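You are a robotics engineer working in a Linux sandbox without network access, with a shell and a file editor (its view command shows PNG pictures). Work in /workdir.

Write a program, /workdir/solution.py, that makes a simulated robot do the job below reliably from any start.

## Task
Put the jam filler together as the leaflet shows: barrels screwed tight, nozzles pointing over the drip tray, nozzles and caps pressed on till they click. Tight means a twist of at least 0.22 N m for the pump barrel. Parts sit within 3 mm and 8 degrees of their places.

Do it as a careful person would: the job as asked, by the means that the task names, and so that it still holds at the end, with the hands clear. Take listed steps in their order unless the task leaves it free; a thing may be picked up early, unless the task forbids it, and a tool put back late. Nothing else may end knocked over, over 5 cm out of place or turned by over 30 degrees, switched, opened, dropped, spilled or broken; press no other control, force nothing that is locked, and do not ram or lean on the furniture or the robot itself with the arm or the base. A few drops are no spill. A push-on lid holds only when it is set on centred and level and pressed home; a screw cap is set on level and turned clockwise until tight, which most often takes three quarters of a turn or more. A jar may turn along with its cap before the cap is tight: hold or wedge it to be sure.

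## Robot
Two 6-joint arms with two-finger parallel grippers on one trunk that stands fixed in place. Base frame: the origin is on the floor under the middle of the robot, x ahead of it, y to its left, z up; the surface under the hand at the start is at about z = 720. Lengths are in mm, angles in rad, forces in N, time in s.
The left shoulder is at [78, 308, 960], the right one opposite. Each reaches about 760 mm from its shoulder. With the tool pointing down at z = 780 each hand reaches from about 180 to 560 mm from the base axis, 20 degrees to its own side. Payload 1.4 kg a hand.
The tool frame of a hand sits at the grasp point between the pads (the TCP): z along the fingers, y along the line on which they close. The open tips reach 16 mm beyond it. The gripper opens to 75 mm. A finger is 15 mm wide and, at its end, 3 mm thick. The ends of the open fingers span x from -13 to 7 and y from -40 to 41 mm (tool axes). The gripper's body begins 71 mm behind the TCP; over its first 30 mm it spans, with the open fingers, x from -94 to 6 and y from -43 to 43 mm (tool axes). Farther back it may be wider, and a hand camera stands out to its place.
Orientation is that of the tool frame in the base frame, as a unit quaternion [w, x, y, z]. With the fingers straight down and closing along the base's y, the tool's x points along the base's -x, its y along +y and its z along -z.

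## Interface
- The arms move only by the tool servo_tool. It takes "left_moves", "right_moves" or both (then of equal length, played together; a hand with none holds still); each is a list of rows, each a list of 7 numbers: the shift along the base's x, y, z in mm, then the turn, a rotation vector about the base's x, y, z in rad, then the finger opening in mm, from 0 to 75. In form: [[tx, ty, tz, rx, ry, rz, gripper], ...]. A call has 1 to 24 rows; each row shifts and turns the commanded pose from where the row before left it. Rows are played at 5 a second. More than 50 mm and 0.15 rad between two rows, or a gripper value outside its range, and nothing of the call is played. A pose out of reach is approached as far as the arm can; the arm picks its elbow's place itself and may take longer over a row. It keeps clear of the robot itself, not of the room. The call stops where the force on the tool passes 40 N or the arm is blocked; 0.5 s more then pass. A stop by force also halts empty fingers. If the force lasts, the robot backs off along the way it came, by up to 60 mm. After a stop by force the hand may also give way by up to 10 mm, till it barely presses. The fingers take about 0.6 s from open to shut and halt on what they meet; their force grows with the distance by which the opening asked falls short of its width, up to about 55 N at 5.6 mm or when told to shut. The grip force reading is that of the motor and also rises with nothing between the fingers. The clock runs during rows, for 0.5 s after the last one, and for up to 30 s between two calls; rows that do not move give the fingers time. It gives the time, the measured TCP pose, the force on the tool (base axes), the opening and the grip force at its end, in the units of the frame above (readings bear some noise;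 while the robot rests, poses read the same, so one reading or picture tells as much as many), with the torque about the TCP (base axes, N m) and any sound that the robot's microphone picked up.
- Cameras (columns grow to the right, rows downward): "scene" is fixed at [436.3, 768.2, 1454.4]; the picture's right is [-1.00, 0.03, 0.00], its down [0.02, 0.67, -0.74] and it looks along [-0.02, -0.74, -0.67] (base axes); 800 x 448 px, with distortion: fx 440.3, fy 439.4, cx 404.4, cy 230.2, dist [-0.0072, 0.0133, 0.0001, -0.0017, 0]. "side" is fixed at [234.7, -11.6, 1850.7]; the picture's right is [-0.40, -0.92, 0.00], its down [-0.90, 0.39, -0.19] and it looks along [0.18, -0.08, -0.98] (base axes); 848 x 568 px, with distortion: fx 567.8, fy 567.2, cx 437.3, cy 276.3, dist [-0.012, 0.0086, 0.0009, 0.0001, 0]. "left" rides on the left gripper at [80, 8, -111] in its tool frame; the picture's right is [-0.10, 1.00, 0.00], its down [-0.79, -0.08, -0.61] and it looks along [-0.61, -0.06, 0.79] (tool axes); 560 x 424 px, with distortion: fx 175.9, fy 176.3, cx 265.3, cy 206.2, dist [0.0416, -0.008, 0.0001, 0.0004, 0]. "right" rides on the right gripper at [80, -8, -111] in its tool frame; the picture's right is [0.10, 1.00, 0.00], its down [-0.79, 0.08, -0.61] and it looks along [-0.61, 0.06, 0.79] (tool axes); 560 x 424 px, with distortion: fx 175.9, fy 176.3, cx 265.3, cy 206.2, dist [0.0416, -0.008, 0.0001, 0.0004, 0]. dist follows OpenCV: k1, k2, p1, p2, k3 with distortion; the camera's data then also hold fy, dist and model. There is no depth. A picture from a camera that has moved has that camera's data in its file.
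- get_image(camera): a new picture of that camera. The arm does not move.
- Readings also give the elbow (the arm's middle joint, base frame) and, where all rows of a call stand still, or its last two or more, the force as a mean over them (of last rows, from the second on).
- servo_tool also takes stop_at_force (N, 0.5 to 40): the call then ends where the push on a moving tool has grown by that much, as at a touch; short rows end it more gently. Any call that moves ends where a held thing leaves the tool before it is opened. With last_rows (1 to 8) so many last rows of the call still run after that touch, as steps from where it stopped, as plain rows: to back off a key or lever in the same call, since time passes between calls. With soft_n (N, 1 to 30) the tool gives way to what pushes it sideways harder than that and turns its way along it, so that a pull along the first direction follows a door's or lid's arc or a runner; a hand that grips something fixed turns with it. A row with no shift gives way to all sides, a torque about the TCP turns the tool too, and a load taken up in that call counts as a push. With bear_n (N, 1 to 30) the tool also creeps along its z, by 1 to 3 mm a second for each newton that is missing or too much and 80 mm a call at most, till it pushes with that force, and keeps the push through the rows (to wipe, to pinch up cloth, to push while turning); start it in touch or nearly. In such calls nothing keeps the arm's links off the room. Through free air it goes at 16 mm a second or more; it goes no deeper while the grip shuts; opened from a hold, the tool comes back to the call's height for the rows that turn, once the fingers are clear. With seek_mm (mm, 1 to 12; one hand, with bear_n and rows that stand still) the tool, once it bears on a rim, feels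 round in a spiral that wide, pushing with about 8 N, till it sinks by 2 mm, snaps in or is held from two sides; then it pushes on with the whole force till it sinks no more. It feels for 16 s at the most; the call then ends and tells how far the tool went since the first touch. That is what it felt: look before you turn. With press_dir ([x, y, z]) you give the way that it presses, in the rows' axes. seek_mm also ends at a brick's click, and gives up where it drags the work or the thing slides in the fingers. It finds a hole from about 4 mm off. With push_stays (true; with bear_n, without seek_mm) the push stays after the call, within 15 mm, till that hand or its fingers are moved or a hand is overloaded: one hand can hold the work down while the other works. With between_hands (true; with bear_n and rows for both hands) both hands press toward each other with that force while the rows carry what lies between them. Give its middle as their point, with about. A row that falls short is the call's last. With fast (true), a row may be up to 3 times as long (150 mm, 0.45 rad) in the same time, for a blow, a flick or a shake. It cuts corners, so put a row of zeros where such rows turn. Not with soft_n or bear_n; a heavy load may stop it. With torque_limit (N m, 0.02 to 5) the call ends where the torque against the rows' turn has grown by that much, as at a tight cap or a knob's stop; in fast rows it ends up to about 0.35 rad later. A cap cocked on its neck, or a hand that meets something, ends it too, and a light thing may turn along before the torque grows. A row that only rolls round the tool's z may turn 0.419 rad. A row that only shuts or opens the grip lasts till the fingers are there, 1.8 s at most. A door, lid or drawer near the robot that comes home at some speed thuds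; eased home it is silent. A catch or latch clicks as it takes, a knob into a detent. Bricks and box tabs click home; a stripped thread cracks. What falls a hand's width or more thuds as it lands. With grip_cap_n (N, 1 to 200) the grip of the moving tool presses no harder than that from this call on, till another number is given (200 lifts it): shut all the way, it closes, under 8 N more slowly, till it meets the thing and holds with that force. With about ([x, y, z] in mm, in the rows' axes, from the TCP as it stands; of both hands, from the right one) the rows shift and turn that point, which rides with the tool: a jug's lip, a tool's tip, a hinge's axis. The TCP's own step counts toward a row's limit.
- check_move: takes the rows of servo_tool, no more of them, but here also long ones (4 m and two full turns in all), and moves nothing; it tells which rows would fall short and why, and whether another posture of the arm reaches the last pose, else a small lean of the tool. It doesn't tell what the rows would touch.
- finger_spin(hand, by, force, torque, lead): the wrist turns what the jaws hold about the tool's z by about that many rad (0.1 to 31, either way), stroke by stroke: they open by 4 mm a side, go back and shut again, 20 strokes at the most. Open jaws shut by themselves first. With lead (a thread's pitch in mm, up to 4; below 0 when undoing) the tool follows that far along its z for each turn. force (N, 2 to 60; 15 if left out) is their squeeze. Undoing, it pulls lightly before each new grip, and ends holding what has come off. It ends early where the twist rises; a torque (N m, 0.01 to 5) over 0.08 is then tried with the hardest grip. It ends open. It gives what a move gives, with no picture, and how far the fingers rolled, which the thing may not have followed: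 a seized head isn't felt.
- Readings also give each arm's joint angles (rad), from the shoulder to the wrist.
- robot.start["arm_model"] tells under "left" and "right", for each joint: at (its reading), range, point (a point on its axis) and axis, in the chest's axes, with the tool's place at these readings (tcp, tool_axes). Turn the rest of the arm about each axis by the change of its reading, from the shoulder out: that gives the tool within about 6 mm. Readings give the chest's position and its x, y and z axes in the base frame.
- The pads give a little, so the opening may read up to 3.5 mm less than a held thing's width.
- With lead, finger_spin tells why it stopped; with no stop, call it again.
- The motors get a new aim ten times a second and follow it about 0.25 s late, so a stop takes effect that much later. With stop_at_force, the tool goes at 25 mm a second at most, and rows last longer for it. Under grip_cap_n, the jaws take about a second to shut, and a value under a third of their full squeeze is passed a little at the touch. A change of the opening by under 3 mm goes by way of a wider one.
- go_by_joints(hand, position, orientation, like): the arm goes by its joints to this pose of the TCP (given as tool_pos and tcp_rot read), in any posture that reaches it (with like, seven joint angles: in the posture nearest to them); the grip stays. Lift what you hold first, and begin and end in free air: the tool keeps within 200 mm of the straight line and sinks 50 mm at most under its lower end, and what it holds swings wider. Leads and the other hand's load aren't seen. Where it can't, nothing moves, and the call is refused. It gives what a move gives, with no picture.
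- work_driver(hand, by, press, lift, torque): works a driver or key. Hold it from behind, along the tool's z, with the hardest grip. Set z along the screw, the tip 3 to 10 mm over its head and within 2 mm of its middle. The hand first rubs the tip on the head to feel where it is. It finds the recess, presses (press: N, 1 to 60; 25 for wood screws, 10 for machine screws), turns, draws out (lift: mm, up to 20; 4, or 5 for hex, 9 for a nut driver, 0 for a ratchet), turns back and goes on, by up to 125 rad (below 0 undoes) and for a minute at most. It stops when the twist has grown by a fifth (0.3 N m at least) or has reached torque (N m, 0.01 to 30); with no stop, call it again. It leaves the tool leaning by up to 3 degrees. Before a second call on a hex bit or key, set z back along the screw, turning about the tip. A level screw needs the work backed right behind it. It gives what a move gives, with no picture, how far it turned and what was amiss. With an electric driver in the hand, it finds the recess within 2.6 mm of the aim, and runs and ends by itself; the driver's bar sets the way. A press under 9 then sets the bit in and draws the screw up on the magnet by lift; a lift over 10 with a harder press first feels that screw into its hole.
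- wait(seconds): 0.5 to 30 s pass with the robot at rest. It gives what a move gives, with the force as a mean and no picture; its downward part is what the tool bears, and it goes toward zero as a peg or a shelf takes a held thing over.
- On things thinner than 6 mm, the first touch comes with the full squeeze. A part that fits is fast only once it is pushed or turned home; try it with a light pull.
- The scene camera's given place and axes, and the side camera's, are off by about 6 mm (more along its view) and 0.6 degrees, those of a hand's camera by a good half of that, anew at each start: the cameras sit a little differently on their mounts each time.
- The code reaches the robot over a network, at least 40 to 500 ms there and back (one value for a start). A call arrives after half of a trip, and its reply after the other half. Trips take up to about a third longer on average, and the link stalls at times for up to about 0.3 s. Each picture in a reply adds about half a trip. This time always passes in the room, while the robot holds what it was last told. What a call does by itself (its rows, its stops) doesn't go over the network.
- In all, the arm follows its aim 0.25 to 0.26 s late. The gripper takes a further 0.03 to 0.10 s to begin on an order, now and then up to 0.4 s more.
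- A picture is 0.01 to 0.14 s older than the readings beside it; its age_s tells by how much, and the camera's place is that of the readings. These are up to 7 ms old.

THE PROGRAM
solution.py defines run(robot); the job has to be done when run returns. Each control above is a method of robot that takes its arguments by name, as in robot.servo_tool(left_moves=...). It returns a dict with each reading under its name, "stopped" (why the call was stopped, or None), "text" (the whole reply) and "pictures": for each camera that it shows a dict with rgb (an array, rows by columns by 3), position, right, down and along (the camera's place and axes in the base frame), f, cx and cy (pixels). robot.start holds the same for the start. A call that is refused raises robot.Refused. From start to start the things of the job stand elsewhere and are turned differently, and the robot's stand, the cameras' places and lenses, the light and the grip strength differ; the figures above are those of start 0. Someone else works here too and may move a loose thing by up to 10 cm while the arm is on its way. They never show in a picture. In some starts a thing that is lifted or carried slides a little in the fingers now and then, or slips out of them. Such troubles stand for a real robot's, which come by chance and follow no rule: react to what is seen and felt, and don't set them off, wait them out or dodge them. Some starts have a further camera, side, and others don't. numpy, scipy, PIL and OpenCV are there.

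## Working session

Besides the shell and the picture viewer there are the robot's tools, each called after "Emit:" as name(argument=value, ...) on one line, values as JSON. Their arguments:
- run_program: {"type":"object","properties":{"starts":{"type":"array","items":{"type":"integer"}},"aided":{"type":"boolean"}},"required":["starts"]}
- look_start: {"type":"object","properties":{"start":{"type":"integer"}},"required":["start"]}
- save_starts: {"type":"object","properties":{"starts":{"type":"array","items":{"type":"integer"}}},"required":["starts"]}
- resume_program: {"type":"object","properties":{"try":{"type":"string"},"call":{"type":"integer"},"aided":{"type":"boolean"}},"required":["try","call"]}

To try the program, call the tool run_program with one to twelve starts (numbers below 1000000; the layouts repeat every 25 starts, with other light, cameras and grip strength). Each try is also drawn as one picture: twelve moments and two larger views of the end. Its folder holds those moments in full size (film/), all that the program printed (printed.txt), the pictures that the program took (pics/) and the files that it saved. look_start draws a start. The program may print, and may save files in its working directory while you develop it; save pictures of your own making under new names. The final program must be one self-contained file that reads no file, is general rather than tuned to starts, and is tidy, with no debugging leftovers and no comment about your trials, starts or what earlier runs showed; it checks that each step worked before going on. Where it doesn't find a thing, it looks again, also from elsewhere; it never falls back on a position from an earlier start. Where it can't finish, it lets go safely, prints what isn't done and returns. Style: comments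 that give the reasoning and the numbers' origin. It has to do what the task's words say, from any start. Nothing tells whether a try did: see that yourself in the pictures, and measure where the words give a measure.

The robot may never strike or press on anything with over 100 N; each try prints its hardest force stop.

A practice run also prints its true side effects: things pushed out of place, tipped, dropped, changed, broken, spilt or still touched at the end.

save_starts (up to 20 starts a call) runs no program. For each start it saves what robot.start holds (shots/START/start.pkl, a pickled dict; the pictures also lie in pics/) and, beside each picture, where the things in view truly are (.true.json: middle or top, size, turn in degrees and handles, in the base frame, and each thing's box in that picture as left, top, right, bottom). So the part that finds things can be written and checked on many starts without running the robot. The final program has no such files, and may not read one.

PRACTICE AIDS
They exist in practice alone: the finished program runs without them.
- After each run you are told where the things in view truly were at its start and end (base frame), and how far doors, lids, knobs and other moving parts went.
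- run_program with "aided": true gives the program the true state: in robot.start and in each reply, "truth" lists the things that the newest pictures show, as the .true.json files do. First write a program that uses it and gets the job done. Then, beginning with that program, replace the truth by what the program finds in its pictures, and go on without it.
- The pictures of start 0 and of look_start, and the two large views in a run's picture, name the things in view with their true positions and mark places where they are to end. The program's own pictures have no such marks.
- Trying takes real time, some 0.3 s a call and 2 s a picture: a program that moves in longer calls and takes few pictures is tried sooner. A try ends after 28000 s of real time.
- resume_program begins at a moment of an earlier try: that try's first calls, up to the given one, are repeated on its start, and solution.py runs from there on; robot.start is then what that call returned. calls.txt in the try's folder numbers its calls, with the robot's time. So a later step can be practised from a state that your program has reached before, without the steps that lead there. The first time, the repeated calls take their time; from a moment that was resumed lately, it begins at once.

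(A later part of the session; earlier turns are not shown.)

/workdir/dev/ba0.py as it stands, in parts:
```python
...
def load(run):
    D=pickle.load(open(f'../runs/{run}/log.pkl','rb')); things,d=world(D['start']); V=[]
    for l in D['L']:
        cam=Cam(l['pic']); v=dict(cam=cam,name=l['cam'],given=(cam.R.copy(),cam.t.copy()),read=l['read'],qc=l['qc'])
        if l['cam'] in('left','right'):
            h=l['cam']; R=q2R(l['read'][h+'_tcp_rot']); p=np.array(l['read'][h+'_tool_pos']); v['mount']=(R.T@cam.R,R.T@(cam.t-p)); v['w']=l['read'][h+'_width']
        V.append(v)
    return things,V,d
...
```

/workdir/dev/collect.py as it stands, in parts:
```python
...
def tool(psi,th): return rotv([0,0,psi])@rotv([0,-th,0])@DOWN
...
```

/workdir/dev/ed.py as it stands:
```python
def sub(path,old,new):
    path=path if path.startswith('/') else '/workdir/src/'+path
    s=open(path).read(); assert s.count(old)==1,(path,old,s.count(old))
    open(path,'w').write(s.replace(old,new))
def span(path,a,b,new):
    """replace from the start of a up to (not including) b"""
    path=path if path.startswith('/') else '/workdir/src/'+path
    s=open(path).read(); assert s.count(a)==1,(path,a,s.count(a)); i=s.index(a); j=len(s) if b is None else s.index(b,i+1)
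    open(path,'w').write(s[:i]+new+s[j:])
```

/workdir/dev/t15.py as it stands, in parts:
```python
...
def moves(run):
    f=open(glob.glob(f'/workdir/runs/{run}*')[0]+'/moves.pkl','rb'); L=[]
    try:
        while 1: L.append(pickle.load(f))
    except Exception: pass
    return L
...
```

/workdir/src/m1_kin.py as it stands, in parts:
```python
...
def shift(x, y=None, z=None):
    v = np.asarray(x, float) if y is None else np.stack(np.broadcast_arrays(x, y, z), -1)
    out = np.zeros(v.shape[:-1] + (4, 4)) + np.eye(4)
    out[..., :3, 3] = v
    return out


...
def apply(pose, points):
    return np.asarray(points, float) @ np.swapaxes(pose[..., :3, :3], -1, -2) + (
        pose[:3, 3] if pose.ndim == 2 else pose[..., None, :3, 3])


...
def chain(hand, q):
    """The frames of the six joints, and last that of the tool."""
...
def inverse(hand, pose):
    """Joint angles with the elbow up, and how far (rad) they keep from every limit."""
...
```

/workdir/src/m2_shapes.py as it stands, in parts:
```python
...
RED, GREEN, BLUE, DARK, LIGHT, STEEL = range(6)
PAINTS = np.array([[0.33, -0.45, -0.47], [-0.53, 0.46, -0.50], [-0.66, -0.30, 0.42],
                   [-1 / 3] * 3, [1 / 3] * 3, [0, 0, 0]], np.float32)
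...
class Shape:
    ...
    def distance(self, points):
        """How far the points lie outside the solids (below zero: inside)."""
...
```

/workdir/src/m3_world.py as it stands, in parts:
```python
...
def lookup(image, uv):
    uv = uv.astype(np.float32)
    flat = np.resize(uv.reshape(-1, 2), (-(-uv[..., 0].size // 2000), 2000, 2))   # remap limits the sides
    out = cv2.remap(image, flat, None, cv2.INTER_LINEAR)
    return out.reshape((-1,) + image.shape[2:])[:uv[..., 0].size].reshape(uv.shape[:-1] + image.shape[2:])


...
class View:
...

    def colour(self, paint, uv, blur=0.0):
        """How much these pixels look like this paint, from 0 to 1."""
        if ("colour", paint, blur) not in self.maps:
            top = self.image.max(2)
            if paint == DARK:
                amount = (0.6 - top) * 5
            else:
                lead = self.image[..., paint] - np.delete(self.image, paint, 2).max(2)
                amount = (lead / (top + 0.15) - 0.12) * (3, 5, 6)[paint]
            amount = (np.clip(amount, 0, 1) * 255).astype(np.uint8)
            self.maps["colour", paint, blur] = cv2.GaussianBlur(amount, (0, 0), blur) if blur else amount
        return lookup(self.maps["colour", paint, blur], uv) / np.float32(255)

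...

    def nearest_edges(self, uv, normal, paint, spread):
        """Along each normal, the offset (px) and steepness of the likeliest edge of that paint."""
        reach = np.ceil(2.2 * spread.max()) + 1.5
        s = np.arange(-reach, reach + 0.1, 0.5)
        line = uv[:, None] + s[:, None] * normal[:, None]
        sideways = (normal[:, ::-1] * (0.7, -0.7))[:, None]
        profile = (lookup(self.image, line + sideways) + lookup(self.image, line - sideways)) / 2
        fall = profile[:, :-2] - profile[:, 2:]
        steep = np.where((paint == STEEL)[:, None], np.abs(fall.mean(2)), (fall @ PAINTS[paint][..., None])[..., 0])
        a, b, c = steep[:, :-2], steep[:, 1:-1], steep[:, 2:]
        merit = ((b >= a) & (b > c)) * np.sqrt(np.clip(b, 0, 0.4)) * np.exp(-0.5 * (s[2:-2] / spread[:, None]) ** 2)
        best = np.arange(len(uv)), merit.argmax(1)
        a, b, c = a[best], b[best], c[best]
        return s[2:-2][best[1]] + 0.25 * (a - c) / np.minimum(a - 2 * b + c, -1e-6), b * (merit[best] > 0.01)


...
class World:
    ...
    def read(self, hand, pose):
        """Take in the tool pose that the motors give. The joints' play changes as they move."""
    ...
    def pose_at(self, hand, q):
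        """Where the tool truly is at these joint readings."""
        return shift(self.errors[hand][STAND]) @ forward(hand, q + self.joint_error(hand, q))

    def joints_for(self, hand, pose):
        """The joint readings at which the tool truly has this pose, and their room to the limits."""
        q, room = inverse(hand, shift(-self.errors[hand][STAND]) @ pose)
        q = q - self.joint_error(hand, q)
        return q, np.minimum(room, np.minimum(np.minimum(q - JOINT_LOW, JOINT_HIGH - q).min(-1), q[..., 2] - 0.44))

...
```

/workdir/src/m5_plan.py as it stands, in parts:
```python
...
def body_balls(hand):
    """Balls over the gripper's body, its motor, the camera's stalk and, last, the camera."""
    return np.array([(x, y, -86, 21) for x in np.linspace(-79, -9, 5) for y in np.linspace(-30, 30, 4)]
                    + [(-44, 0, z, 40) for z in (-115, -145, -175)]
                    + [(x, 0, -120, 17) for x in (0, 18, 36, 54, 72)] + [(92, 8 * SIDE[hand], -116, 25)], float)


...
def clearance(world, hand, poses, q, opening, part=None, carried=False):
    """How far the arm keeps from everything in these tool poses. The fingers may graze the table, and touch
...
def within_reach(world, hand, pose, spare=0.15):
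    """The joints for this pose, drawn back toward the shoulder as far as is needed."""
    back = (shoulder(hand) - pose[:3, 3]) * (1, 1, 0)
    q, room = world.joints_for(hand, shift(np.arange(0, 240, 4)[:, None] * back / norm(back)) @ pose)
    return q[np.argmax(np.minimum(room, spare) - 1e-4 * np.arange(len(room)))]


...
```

```bash
cd /workdir/dev; export OMP_NUM_THREADS=1 OPENBLAS_NUM_THREADS=1 PYTHONPATH=/workdir/dev; ls ../runs | grep 008; (python t6.py 25 26 27 28 29 30 31 32 > /tmp/t6_old.txt 2>&1); cat > /tmp/e1.py <<'EOF'
from ed import *
span('m3_world.py','''    def colour(self, paint, uv, blur=0.0):''','''    def nearest_edges(''','''    def lead(self, paint):
        """By how much red, green or blue leads the other two. That is nothing on any grey, light or dark."""
        return np.maximum(self.image[..., paint] - np.delete(self.image, paint, 2).max(2), 0)

    def colour(self, paint, uv, blur=0.0):
        """How much these pixels look like this paint, from 0 to 1."""
        if ("colour", paint, blur) not in self.maps:
            top = self.image.max(2)
            amount = (0.6 - top) * 5 if paint == DARK else (self.lead(paint) / (top + 0.15) - 0.12) * (3, 5, 6)[paint]
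            amount = (np.clip(amount, 0, 1) * 255).astype(np.uint8)
            self.maps["colour", paint, blur] = cv2.GaussianBlur(amount, (0, 0), blur) if blur else amount
        return lookup(self.maps["colour", paint, blur], uv) / np.float32(255)

    def slopes(self, paint, uv):
        """The picture's blurred gradient at these pixels, in the direction of this paint."""
        key = "slopes", min(paint, DARK)
        if key not in self.maps:
            shade = 1.5 * self.lead(paint) if paint < DARK else self.image @ PAINTS[DARK]
            shade = cv2.GaussianBlur(shade, (0, 0), 0.8)
            self.maps[key] = np.dstack([cv2.Sobel(shade, -1, *d, scale=500) for d in ((1, 0), (0, 1))]).astype(np.int16)
        return lookup(self.maps[key], uv) / np.float32(-4000 if paint == LIGHT else 4000)

''')
EOF
python /tmp/e1.py; python t6.py 25 26 27 28 29 30 31 32 > /tmp/t6_new.txt 2>&1; cat /tmp/t6_old.txt; echo; cat /tmp/t6_new.txt
```

```text
008_start25
008_start26
008_start27
008_start28
008_start29
008_start30
008_start31
008_start32
Traceback (most recent call last):
  File "/workdir/dev/t6.py", line 1, in <module>
    from t3 import *
  File "/workdir/dev/t3.py", line 1, in <module>
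    from util import *
  File "/workdir/dev/util.py", line 2, in <module>
    from m4_find import *
  File "/workdir/src/m4_find.py", line 1, in <module>
    from m3_world import *  #DEV
    ^^^^^^^^^^^^^^^^^^^^^^
  File "/workdir/src/m3_world.py", line 1, in <module>
    from m2_shapes import *  #DEV
    ^^^^^^^^^^^^^^^^^^^^^^^
  File "/workdir/src/m2_shapes.py", line 1, in <module>
    from m1_kin import *  #DEV
    ^^^^^^^^^^^^^^^^^^^^
  File "/workdir/src/m1_kin.py", line 1, in <module>
    import cv2
ModuleNotFoundError: No module named 'cv2'

Traceback (most recent call last):
  File "/workdir/dev/t6.py", line 1, in <module>
    from t3 import *
  File "/workdir/dev/t3.py", line 1, in <module>
    from util import *
  File "/workdir/dev/util.py", line 2, in <module>
    from m4_find import *
  File "/workdir/src/m4_find.py", line 1, in <module>
    from m3_world import *  #DEV
    ^^^^^^^^^^^^^^^^^^^^^^
  File "/workdir/src/m3_world.py", line 1, in <module>
    from m2_shapes import *  #DEV
    ^^^^^^^^^^^^^^^^^^^^^^^
  File "/workdir/src/m2_shapes.py", line 1, in <module>
    from m1_kin import *  #DEV
    ^^^^^^^^^^^^^^^^^^^^
  File "/workdir/src/m1_kin.py", line 1, in <module>
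    import cv2
ModuleNotFoundError: No module named 'cv2'
```

```bash
cd /workdir/dev; echo $PYTHONPATH; export OMP_NUM_THREADS=1 OPENBLAS_NUM_THREADS=1; cp ../src/m3_world.py /tmp/m3_new.py; cp ../src020/m3_world.py ../src/m3_world.py; python t6.py 25 26 27 28 29 30 31 32 > /tmp/t6_old.txt 2>&1; cp /tmp/m3_new.py ../src/m3_world.py; python t6.py 25 26 27 28 29 30 31 32 > /tmp/t6_new.txt 2>&1; cut -c1-200 /tmp/t6_old.txt; echo; cut -c1-200 /tmp/t6_new.txt
```

```text
start 25 base 0.57 0.30 0.24 | lid *0.60 | follower *0.45 | rack *0.31 0.13 0.11 | ring *0.67 *0.66 0.27 | piston *0.36 *0.35 | valve *0.45 *0.43 0.14 [4.2]
    410000 bar *0.62 0.20 0.18 0.15 | tray *0.58 0.30 0.30 0.10 | cap *0.78 *0.74 0.36 0.33 | barrel *0.55 *0.37 0.31 0.31 [17.8] 159 MB [array([ 674., -129.]), array([347., 246.])]
start 26 base 0.53 0.26 0.25 | lid *0.61 | follower *0.53 | rack *0.36 *0.34 0.20 | ring *0.69 *0.66 0.35 | piston *0.42 *0.37 | valve *0.45 *0.44 0.13 [4.2]
    430202 bar *0.65 0.22 0.20 0.17 | tray *0.62 0.26 0.25 0.12 | cap *0.79 *0.78 0.38 0.24 | barrel *0.54 *0.45 0.38 0.35 [18.6] 183 MB [array([440., 221.]), array([666., 122.])]
start 27 base 0.64 0.37 0.26 | lid *0.61 | follower *0.51 | rack *0.43 0.20 0.09 | ring *0.70 *0.65 0.11 | piston *0.41 *0.39 | valve *0.49 *0.44 0.13 [3.9]
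    200000 bar *0.62 0.24 0.23 0.22 | tray *0.63 0.29 0.25 0.10 | cap *0.76 *0.71 0.40 0.36 | barrel *0.56 *0.55 0.41 0.38 [17.1] 183 MB [array([359., 230.]), array([447., 207.])]
start 28 base 0.64 0.45 0.31 | lid *0.60 | follower *0.50 | rack *0.43 *0.42 0.24 | ring *0.68 *0.66 0.10 | piston *0.39 *0.33 | valve *0.46 *0.44 0.16 [4.9]
    100000 bar *0.61 0.23 0.20 0.19 | tray *0.61 0.21 0.18 0.09 | cap *0.77 *0.74 0.28 0.20 | barrel *0.57 *0.51 0.40 0.36 [17.4] 183 MB [array([382., 213.]), array([499., 261.])]
start 29 base 0.58 0.29 0.25 | lid *0.60 | follower *0.41 | rack *0.42 *0.40 0.26 | ring *0.72 *0.67 0.14 | piston *0.48 *0.39 | valve *0.48 *0.48 *0.44 [3.7]
    410000 bar *0.61 0.25 0.21 0.20 | tray *0.64 0.27 0.25 | cap *0.77 *0.75 0.37 0.26 | barrel *0.51 *0.48 0.38 0.33 [16.7] 183 MB [array([566., 170.]), array([486., 203.])]
start 30 base 0.56 0.29 0.29 | lid *0.60 | follower 0.49 | rack 0.39 0.37 0.16 | ring *0.69 *0.67 0.11 | piston *0.44 *0.38 | valve *0.47 *0.41 0.17 [4.0]
    400000 bar *0.65 0.25 0.21 0.20 | tray *0.61 0.26 0.21 | cap *0.77 *0.76 0.31 0.30 | barrel *0.46 *0.45 0.32 0.32 [16.6] 183 MB [array([680., 242.]), array([530., 128.])]
start 31 base 0.63 0.34 0.27 | lid *0.62 | follower | rack *0.44 0.21 0.11 | ring *0.69 *0.41 | piston *0.40 *0.29 0.24 | valve *0.52 0.15 0.14 [4.5]
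    420001 bar *0.63 0.11 0.10 0.09 | tray *0.62 0.30 0.28 0.18 | cap *0.78 *0.71 0.41 0.27 | barrel *0.53 *0.52 0.44 0.38 [17.7] 183 MB [array([398., 308.]), array([286., 272.])]
start 32 base 0.52 0.28 0.23 | lid *0.58 | follower *0.52 | rack *0.45 0.21 0.11 | ring *0.71 *0.70 0.30 | piston *0.53 *0.47 0.21 | valve *0.50 *0.47 0.19 [4.5]
    040000 bar *0.70 0.20 0.20 0.17 | tray *0.69 0.30 0.30 0.29 | cap *0.77 *0.70 0.42 0.39 | barrel *0.49 *0.46 0.39 0.39 [18.2] 183 MB [array([634.,  87.]), array([557., 153.])]

start 25 base 0.57 0.30 0.24 | lid *0.63 | follower *0.45 | rack *0.31 0.13 0.11 | ring *0.72 *0.71 0.37 | piston *0.34 *0.33 | valve *0.45 *0.45 0.18 [4.2]
    410000 bar *0.65 0.23 0.19 0.17 | tray *0.58 0.30 0.30 0.10 | cap *0.79 *0.75 0.32 0.25 | barrel *0.56 *0.36 0.32 0.31 [19.8] 159 MB [array([ 674., -129.]), array([347., 246.])]
start 26 base 0.53 0.26 0.25 | lid *0.64 | follower *0.53 | rack *0.36 *0.34 0.20 | ring *0.75 *0.70 0.41 | piston *0.40 *0.35 | valve *0.48 *0.44 0.19 [3.8]
    420001 bar *0.68 0.21 0.19 0.17 | tray *0.62 0.27 0.24 0.13 | cap *0.77 *0.77 0.28 0.23 | barrel *0.54 *0.47 0.40 0.34 [17.8] 183 MB [array([440., 221.]), array([666., 122.])]
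start 27 base 0.64 0.37 0.26 | lid *0.63 | follower *0.51 | rack *0.43 0.19 0.09 | ring *0.76 *0.71 0.12 | piston *0.41 *0.38 | valve *0.52 *0.41 0.17 [4.7]
    200000 bar *0.65 0.27 0.27 0.26 | tray *0.63 0.26 0.25 0.10 | cap *0.76 *0.72 0.40 0.36 | barrel *0.56 *0.55 0.41 0.38 [17.6] 183 MB [array([359., 230.]), array([447., 207.])]
start 28 base 0.64 0.45 0.31 | lid *0.64 | follower *0.50 | rack *0.43 *0.40 0.24 | ring *0.73 *0.70 0.10 | piston *0.38 *0.30 | valve *0.50 *0.46 0.20 [3.7]
    100000 bar *0.64 0.26 0.21 0.18 | tray *0.61 0.21 0.09 | cap *0.77 *0.74 0.28 0.23 | barrel *0.56 *0.50 0.41 0.35 [15.1] 183 MB [array([382., 213.]), array([499., 261.])]
start 29 base 0.58 0.29 0.25 | lid *0.63 | follower *0.43 | rack *0.42 *0.39 0.26 | ring *0.77 *0.72 0.15 | piston *0.47 *0.38 | valve *0.51 *0.47 0.20 [4.1]
    410000 bar *0.62 0.27 0.23 0.20 | tray *0.64 0.26 0.25 0.06 | cap *0.77 *0.75 0.37 0.26 | barrel *0.52 *0.47 0.38 0.34 [15.7] 183 MB [array([566., 170.]), array([486., 203.])]
start 30 base 0.56 0.29 0.29 | lid *0.62 | follower *0.49 | rack 0.39 0.37 0.16 | ring *0.74 *0.73 0.13 | piston *0.42 *0.35 | valve *0.48 *0.38 0.20 [4.0]
    400000 bar *0.67 0.29 0.22 0.18 | tray *0.61 0.26 0.22 0.09 | cap *0.77 *0.77 0.30 0.27 | barrel *0.46 *0.45 0.32 0.29 [16.1] 191 MB [array([680., 242.]), array([530., 128.])]
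start 31 base 0.63 0.34 0.27 | lid *0.65 | follower | rack *0.44 0.21 0.11 | ring *0.75 *0.44 | piston *0.38 *0.29 0.21 | valve *0.57 0.24 0.11 [3.4]
    420001 bar *0.64 0.11 0.10 0.09 | tray *0.62 0.31 0.28 0.18 | cap *0.78 *0.71 0.27 0.25 | barrel *0.54 *0.51 0.45 0.38 [15.0] 191 MB [array([398., 308.]), array([286., 272.])]
start 32 base 0.52 0.28 0.23 | lid *0.57 | follower *0.48 | rack *0.45 0.13 0.11 | ring *0.69 *0.68 0.38 | piston *0.47 *0.42 0.18 | valve *0.42 *0.37 0.20 [3.8]
    040000 bar *0.72 0.19 0.19 0.17 | tray *0.69 0.30 0.29 0.29 | cap *0.78 *0.70 0.41 0.39 | barrel *0.48 *0.46 0.39 0.38 [15.3] 191 MB [array([634.,  87.]), array([557., 153.])]
```

```bash
cd /workdir; diff -r src src020 -x __pycache__ | head -50; grep -n "out of reach" -r runs/020_start1*/calls.txt | head -3; python - <<'EOF'
import pickle,glob,re
for d in sorted(glob.glob('/workdir/runs/020_start*')):
    f=open(d+'/calls.pkl','rb'); n=0
    while 1:
        try: name,k,r=pickle.load(f)
        except EOFError: break
        if 'reach' in r.get('text',''):
            print(d[-3:],n,name,r['stopped'],[l for l in r['text'].split('\n') if 'reach' in l][0][:330])
        n+=1
EOF
```

```text
diff -r -x __pycache__ src/m3_world.py src020/m3_world.py
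64,67d63
<     def lead(self, paint):
<         """By how much red, green or blue leads the other two. That is nothing on any grey, light or dark."""
<         return np.maximum(self.image[..., paint] - np.delete(self.image, paint, 2).max(2), 0)
< 
72c68,72
<             amount = (0.6 - top) * 5 if paint == DARK else (self.lead(paint) / (top + 0.15) - 0.12) * (3, 5, 6)[paint]
---
>             if paint == DARK:
>                 amount = (0.6 - top) * 5
>             else:
>                 lead = self.image[..., paint] - np.delete(self.image, paint, 2).max(2)
>                 amount = (lead / (top + 0.15) - 0.12) * (3, 5, 6)[paint]
81,82c81
<             shade = 1.5 * self.lead(paint) if paint < DARK else self.image @ PAINTS[DARK]
<             shade = cv2.GaussianBlur(shade, (0, 0), 0.8)
---
>             shade = cv2.GaussianBlur(self.image @ PAINTS[key[1]], (0, 0), 0.8)
114 522 servo_tool None left hand out of reach, approached as far as the arm can: row 6 (row 6: joint 4 at its end (1 is at the shoulder); short by 33.0 mm and 0.035 rad)
115 224 servo_tool None left hand out of reach, approached as far as the arm can: row 3 (row 3: joint 4 at its end (1 is at the shoulder); short by 4.0 mm and 0.0 rad)
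115 246 servo_tool None left hand out of reach, approached as far as the arm can: row 3 (row 3: joint 4 at its end (1 is at the shoulder); short by 4.0 mm and 0.0 rad)
115 268 servo_tool None left hand out of reach, approached as far as the arm can: row 3 (row 3: joint 4 at its end (1 is at the shoulder); short by 4.0 mm and 0.0 rad)
124 242 servo_tool None right hand out of reach, approached as far as the arm can: row 4 (row 4: the arm would meet the other arm; short by 17.0 mm and 0.0 rad)
124 246 servo_tool None right hand out of reach, approached as far as the arm can: row 1 (row 1: the arm would meet the other arm; short by 17.0 mm and 0.0 rad)
124 248 servo_tool None right hand out of reach, approached as far as the arm can: row 1 (row 1: the arm would meet the other arm; short by 6.0 mm and 0.0 rad)
124 249 servo_tool None right hand out of reach, approached as far as the arm can: row 1 (row 1: the arm would meet the other arm; short by 6.0 mm and 0.0 rad)
124 250 servo_tool None right hand out of reach, approached as far as the arm can: row 1 (row 1: the arm would meet the other arm; short by 5.0 mm and 0.0 rad)
124 251 servo_tool None right hand out of reach, approached as far as the arm can: row 1 (row 1: the arm would meet the other arm; short by 6.0 mm and 0.0 rad)
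124 256 servo_tool None right hand out of reach, approached as far as the arm can: row 2 (row 2: the arm would meet the other arm; short by 14.0 mm and 0.0 rad)
```

```bash
cd /workdir/dev; export OMP_NUM_THREADS=1 OPENBLAS_NUM_THREADS=1; python - <<'EOF'
from rig import *
import pickle
for d,ns in (('114',(521,522,523)),('115',(223,224,225))):
    f=open(f'/workdir/runs/020_start{d}/moves.pkl','rb')
    while 1:
        try: n,h,way,before,read,t,F,st,opt,w=pickle.load(f)
        except EOFError: break
        if n in ns:
            print(d,n,h,len(way),'goal',way[-1][:3,3].round(),'read',read[:3,3].round(),opt)
            q,room=inverse(h,way); print(np.c_[way[:,:3,3],q,room].round(2))
EOF
grep -n -B3 -A3 "^52[0-9] " ../runs/020_start114/log.txt | cut -c1-200 | head -30
```

```text
114 522 left 18 goal [ 193.  318. 1148.] read [405. 190. 996.] {}
[[ 438.6  121.1  927.7    0.5    0.7    1.     1.3    1.6    0.2    0.2]
 [ 437.6  120.8  928.5    0.5    0.7    1.     1.3    1.6    0.1    0.2]
 [ 437.3  120.7  928.9    0.5    0.7    1.     1.3    1.6    0.1    0.2]
 [ 428.   144.6  952.2    0.4    0.7    1.     1.4    1.6    0.1    0.1]
 [ 416.3  167.8  974.9    0.4    0.6    1.1    1.5    1.6    0.1    0.1]
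 [ 402.3  190.1  996.7    0.3    0.5    1.1    1.5    1.6    0.1    0. ]
 [ 386.   211.3 1017.7    0.3    0.5    1.1    1.6    1.6    0.1   -0.1]
 [ 367.6  231.1 1037.7    0.2    0.4    1.1    1.7    1.6    0.1   -0.1]
 [ 347.2  249.4 1056.7    0.2    0.4    1.1    1.7    1.6    0.1   -0.2]
 [ 325.   266.  1074.8    0.2    0.3    1.1    1.8    1.6    0.    -0.3]
 [ 301.1  280.8 1091.7    0.1    0.2    1.1    1.9    1.6    0.    -0.3]
 [ 275.8  293.5 1107.5    0.1    0.2    1.1    1.9    1.6    0.    -0.4]
 [ 249.2  304.  1122.1    0.     0.1    1.1    2.     1.6   -0.    -0.5]
 [ 221.6  312.3 1135.5   -0.     0.1    1.2    2.1    1.6   -0.    -0.6]
 [ 201.7  316.7 1144.2   -0.     0.     1.2    2.1    1.6   -0.    -0.6]
 [ 193.1  318.2 1147.7   -0.1   -0.     1.2    2.2    1.6   -0.1   -0.6]
 [ 193.1  318.2 1147.7   -0.1   -0.     1.2    2.2    1.6   -0.1   -0.6]
 [ 193.1  318.2 1147.7   -0.1   -0.     1.2    2.2    1.6   -0.1   -0.6]]
115 223 left 2 goal [247. 336. 988.] read [247. 336. 987.] {}
[[244.  335.6 988.3  -0.1  -0.2   2.    1.3   1.6  -0.2   0.2]
 [246.6 336.1 987.5  -0.1  -0.2   2.    1.3   1.6  -0.1   0.2]]
115 224 left 4 goal [ 245.  336. 1047.] read [ 247.  337. 1043.] {'stop_at_force': 16.0}
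[[ 246.6  336.1  987.5   -0.1   -0.2    2.     1.3    1.6   -0.1    0.2]
 [ 246.2  336.1 1007.3   -0.1   -0.2    1.9    1.4    1.6   -0.1    0.1]
 [ 245.7  336.1 1027.1   -0.1   -0.2    1.8    1.5    1.6   -0.1    0.1]
 [ 245.3  336.2 1046.9   -0.1   -0.2    1.7    1.6    1.6   -0.1   -0. ]]
115 225 right 16 goal [ 243. -327.  991.] read [ 245. -329.  990.] {}
[[ 432.6 -106.   935.4    0.5    0.6    1.2    1.2    1.6    0.2    0.3]
 [ 430.4 -105.6  935.5    0.5    0.6    1.2    1.2    1.6    0.1    0.3]
 [ 429.5 -105.4  935.6    0.5    0.6    1.2    1.2    1.6    0.1    0.3]
 [ 421.5 -137.   947.7    0.4    0.5    1.2    1.2    1.6    0.1    0.3]
 [ 410.3 -167.2  958.5    0.4    0.5    1.3    1.2    1.6    0.1    0.3]
 [ 396.3 -195.7  967.9    0.3    0.4    1.4    1.3    1.6    0.1    0.3]
 [ 379.6 -222.2  975.9    0.2    0.3    1.5    1.3    1.6    0.1    0.3]
 [ 360.5 -246.4  982.3    0.2    0.2    1.6    1.3    1.6    0.     0.2]
 [ 339.5 -268.   987.2    0.1    0.1    1.6    1.3    1.6    0.     0.2]
 [ 316.8 -287.   990.6    0.1    0.1    1.7    1.3    1.6   -0.     0.2]
 [ 292.8 -303.2  992.4    0.    -0.     1.8    1.3    1.6   -0.     0.2]
 [ 268.  -316.4  992.7   -0.1   -0.1    1.9    1.4    1.6   -0.1    0.2]
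 [ 250.3 -324.   991.9   -0.1   -0.1    1.9    1.4    1.6   -0.1    0.2]
 [ 242.6 -326.8  991.3   -0.1   -0.2    1.9    1.4    1.6   -0.1    0.2]
 [ 242.6 -326.8  991.3   -0.1   -0.2    1.9    1.4    1.6   -0.1    0.2]
 [ 242.6 -326.8  991.3   -0.1   -0.2    1.9    1.4    1.6   -0.1    0.2]]
190-510 ### 11 bar left tilt 25 cost 1.5 at [293.3 117.8 720.3]
191-515   LOW bar part 93/0.00 filler 0.74/235 L0 refined 0.17 [-24. -24.] 
192-515 TROUBLE the bar isn't where it was [([284.0, 23.0, 732.0], [720.0, 744.0], 0)]
193:521    vantage left [430. 110. 925.] 0 True
194:524    vantage left [340. 330. 960.] 0 True
195:527    vantage right [ 430. -110.  935.] 0 True
196:527    trace base 0.56
197:527    trace rack 0.64
198:527    socket bar 210/0.16 
199:527    find bar 0.68 [278.5  21. ] d[5.5 2. ] z0 tilt0
200:527 ### 11 bar left tilt 25 cost 1.4 at [279.   20.4 720.2]
201-535     home 2 [[0.2, -1.1, -0.4]] [ 0.4 -1.  -0.5]
202-540   brought t969 off[-0.7 -3.7] z186.6 lean[-0.3 -0.8] yaw0.5 part 73/0.76 filler 0.71/287 L0 F[0.6, -0.1, -0.6] w20.8  | d[3.7 2.8] z186 tilt2
203-549     home 7 [[-0.3, -0.3, 1.2], [-0.4, -0.3, 1.3]] [ 1.2 -1.   2.4]
```

```bash
cd /workdir/dev; export OMP_NUM_THREADS=1 OPENBLAS_NUM_THREADS=1; python - <<'EOF'
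from rig import *
import pickle
for d in ('114','116','122'):
  job,n,extra=pickle.load(open(f'/workdir/runs/020_start{d}/cp_5.pkl','rb')); w=job.world
  for t in w.things: t.shape=SHAPES[t.kind]
  for hand in HANDS:
    for v in VANTAGES[hand]:
        pose=shift(v[:3])@tool(*v[3:]); o=[]
        for rise in (0,20,40):
            q=within_reach(w,hand,shift(0,0,rise)@pose); raised=w.pose_at(hand,q)
            fr=chain(hand,q); cam=apply(raised,body_balls(hand)[-1:,:3])
            o.append((round(float(clearance(w,hand,raised[None],q[None],75)[0])), round(float(SHAPES['forearm'].distance(apply(inv(fr[2]),cam))[0]-25)), round(float(w.joints_for(hand,raised)[1]),2)))
        print(d,hand,v,o)
EOF
```

```text
114 left (340, 330, 960, 0, -0.1) [(8, 90, 0.13), (9, 79, 0.06), (9, 68, -0.02)]
114 left (440, 400, 925, 0.35, 0.15) [(25, 102, 0.29), (25, 93, 0.21), (25, 87, 0.16)]
114 left (610, 340, 920, 0, 0.5) [(25, 107, 0.2), (25, 103, 0.18), (25, 100, 0.22)]
114 left (590, 110, 920, -0.35, 0.55) [(25, 110, 0.2), (25, 106, 0.19), (25, 102, 0.16)]
114 left (430, 110, 925, -0.3, 0.15) [(25, 94, 0.22), (25, 86, 0.15), (25, 87, 0.16)]
114 right (340, -280, 960, 0, -0.1) [(25, 77, 0.17), (25, 72, 0.13), (25, 63, 0.05)]
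114 right (430, -110, 935, 0.35, 0.15) [(25, 96, 0.34), (25, 89, 0.25), (25, 80, 0.16)]
114 right (590, -120, 930, 0.3, 0.55) [(25, 114, 0.41), (25, 111, 0.29), (25, 107, 0.19)]
114 right (430, -340, 930, -0.3, 0.1) [(25, 98, 0.38), (25, 92, 0.31), (25, 85, 0.22)]
116 left (340, 330, 960, 0, -0.1) [(25, 73, 0.19), (25, 68, 0.14), (25, 60, 0.06)]
116 left (440, 400, 925, 0.35, 0.15) [(25, 98, 0.46), (25, 94, 0.38), (25, 88, 0.3)]
116 left (610, 340, 920, 0, 0.5) [(25, 109, 0.53), (25, 108, 0.43), (25, 104, 0.31)]
116 left (590, 110, 920, -0.35, 0.55) [(25, 110, 0.57), (25, 110, 0.48), (25, 108, 0.37)]
116 left (430, 110, 925, -0.3, 0.15) [(25, 94, 0.42), (25, 90, 0.34), (25, 84, 0.26)]
116 right (340, -280, 960, 0, -0.1) [(25, 78, 0.15), (24, 74, 0.11), (24, 63, 0.03)]
116 right (430, -110, 935, 0.35, 0.15) [(25, 88, 0.27), (25, 79, 0.19), (25, 75, 0.15)]
116 right (590, -120, 930, 0.3, 0.55) [(25, 103, 0.24), (25, 100, 0.22), (25, 96, 0.18)]
116 right (430, -340, 930, -0.3, 0.1) [(25, 94, 0.34), (25, 87, 0.26), (25, 78, 0.17)]
122 left (340, 330, 960, 0, -0.1) [(25, 74, 0.17), (25, 69, 0.13), (25, 60, 0.05)]
122 left (440, 400, 925, 0.35, 0.15) [(25, 99, 0.43), (25, 94, 0.35), (25, 87, 0.27)]
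122 left (610, 340, 920, 0, 0.5) [(25, 109, 0.39), (25, 106, 0.27), (25, 101, 0.17)]
122 left (590, 110, 920, -0.35, 0.55) [(25, 111, 0.43), (25, 109, 0.32), (25, 105, 0.16)]
122 left (430, 110, 925, -0.3, 0.15) [(25, 95, 0.38), (25, 90, 0.3), (25, 83, 0.21)]
122 right (340, -280, 960, 0, -0.1) [(25, 77, 0.16), (25, 74, 0.14), (25, 64, 0.06)]
122 right (430, -110, 935, 0.35, 0.15) [(25, 91, 0.32), (25, 83, 0.23), (25, 74, 0.16)]
122 right (590, -120, 930, 0.3, 0.55) [(25, 108, 0.3), (25, 102, 0.16), (25, 100, 0.19)]
122 right (430, -340, 930, -0.3, 0.1) [(25, 96, 0.38), (25, 89, 0.3), (25, 81, 0.22)]
```

```bash
cd /workdir/dev; export OMP_NUM_THREADS=1 OPENBLAS_NUM_THREADS=1; sed -n '/### 1 nozzle/,/### 3/p' ../runs/020_start119/log.txt | cut -c1-210 | head -40; cat st3.py; cat calls.py
```

```text
54 ### 1 nozzle right tilt 35 cost 1.6 at [ 513.5 -265.5  729.1]
61     home 2 [[1.0, 0.0, 0.5]] [ 1.2 -0.3 -0.5]
66   brought t137 off[-1.5 -0.6] z80.8 lean[-0.3  0.2] yaw1.0 part 34/0.76 filler 0.73/179 L0 F[-0.1, 0.4, 0.3] w19.6  | 
71     home 3 [[0.1, -0.4, -0.2]] [1.5 1.3 0.2]
72   by hand t143 off[ 0.2 -0.3] z61.9 lean[-0.2 -0.4] yaw-0.3 part 34/0.84 filler 0.74/164 L0 F[-2.6, -1.8, 0.4] w19.6  | 
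78     home 6 [[0.4, -0.0, 0.4]] [-0.3 -1.3 -1.1]
78   aimed t150 off[-0.4  0. ] z61.1 lean[0.1 0.1] yaw-0.0 part 34/0.84 filler 0.74/164 L0 F[0.5, 0.7, 0.3] w19.6  | 
80   pushed t153 off[-0.3  0.2] z52.1 lean[ 0.1 -0.1] yaw-0.1 part 34/0.84 filler 0.74/164 L0 F[-2.7, -1.2, 7.4] w19.6  | 
81   pressed 14 t156 off[-0.1  0.1] z47.0 lean[ 0.1 -0.1] yaw0.0 part 34/0.84 filler 0.74/164 L0 F[-6.8, -5.2, 15.4] w19.6 snap | 
86   left 32/0.62 t162 off[-0.4 -0.5] z46.9 lean[-0.4 -0.1] yaw-0.7 part 32/0.82 filler 0.81/210 L0   | 
86 == cp 2
86 ### 2 nozzle right tilt 35 cost 2.1 at [ 515.5 -155.3  729.2]
93     home 2 [[0.6, -1.2, 0.5]] [ 0.8 -0.2  0.3]
96    no match right
96    SLID nozzle 33/0.20>35/0.88 [-0.1 -0.3 -4.6 -0.   5.4  0. ] d[4.9 2.1] z44 tilt8
98    SLID nozzle 31/0.36>28/0.74 [-2.4  0.   1.5  0.2  4.1  0.1] d[5.  5.8] z80 tilt4
98   brought t182 off[-3.3 -5.3] z79.6 lean[ 4.6 -0. ] yaw0.3 part 28/0.74 filler 0.72/200 L9 F[-0.5, -0.7, 3.2] w19.4  | d[5.  5.8] z80 tilt4
101 TROUBLE the right hand met something [([395.0, -23.0, 808.0], [790.0, 826.0], 1)]
107    vantage left [430. 110. 925.] 0 True
110    vantage right [ 430. -110.  935.] 9 True
112    vantage right [ 590. -120.  930.] 9 True
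112    trace base 0.51
112    trace rack 0.02
112    traced rack 0.26 [183.  162.    0.3   0.   -0.    0. ]
112    weak follower 85/0.34 d[6.1 4.1] z0 tilt0
112    weak valve 49/0.02 
112    weak bar 127/0.35 d[-0.2  0.2] z0 tilt0
112    weak cap 21/0.30 d[6.2 3.3] z0 tilt0
112    find valve 0.21 [ 325.5 -187. ] d[7.5 9. ] z0 tilt0
112    find cap 0.26 [ 320.5 -135. ] 
112    find cap 0.21 [ 325. -186.] 
115    vantage left [590. 110. 920.] 0 True
117    vantage left [340. 330. 960.] 0 True
119    vantage left [610. 340. 920.] 0 True
121    vantage left [440. 400. 925.] 0 True
124    vantage right [ 340. -280.  960.] 0 True
126    vantage right [ 430. -340.  930.] 9 True
126    trace base 0.52
126    trace rack 0.00
126    traced rack 0.05 [0. 0. 0. 0. 0. 0.]
import sys,glob; sys.path.insert(0,'/workdir/dev')
import calls,numpy as np,re
np.set_printoptions(precision=1,suppress=True,linewidth=200)
for d in sorted(glob.glob('/workdir/runs/0%s*'%sys.argv[1])):
    run=d.split('/')[-1]; L=calls.load(run); log=open(d+'/log.txt').read().split('\n')
    for l in log:
        m=re.match(r'(\d+) ### \d+ nozzle (\w+) tilt (\S+)',l)
        if not m: continue
        i=int(m[1]); h=m[2]
        g=next((j for j in range(i,len(L)) if L[j][1].get('grip_cap_n')==200),None)
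        if g is None: continue
        def hop(rng):
            for j in rng:
                if L[j][0]=='get_image':
                    for t in L[j][2].get('truth') or []:
                        if t['name']=='jam hopper': return np.array(t['centre']+[t['tilt'],t['yaw']])
        a,b=hop(range(g,0,-1)),hop(range(g,len(L)))
        p=[np.array(L[j][2][h+'_tool_pos']) for j in (g-1,g,g+1)]
        print(run[-3:],h[0],m[3],'hop',b-a,'grip d',p[1]-p[0],'F',L[g][2][h+'_ft_force'],'M',L[g][2][h+'_torque'],'lift',p[2]-p[1],'F',L[g+1][2][h+'_ft_force'])
import pickle,sys,glob,numpy as np
def load(run):
    f=open(glob.glob(f'/workdir/runs/{run}*')[0]+'/calls.pkl','rb'); L=[]
    try:
        while 1: L.append(pickle.load(f))
    except Exception: pass
    return L
if __name__=='__main__':
    L=load(sys.argv[1])
    for i in range(int(sys.argv[2]),int(sys.argv[3]) if len(sys.argv)>3 else (0 if int(sys.argv[2])<0 else len(L))):
        n,k,r=L[i]; h='left' if 'left_moves' in k or k.get('hand')=='left' else 'right'
        if n=='get_image': print(i,n,k['camera']); continue
        m=np.array(k.get(h+'_moves',[[0]*7]))
        print(i,n[:5],h[0],len(m),m[:,:6].sum(0).round(1),m[-1,6],{a:b for a,b in k.items() if 'moves' not in a and n=='servo_tool'},'t',r['time_s'],r[h+'_tool_pos'],'F',r[h+'_ft_force'],'M',r[h+'_torque'],'w',r[h+'_width'],r[h+'_grasp_force'],(r['stopped'] or '')[:110],r.get('heard',''))
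```

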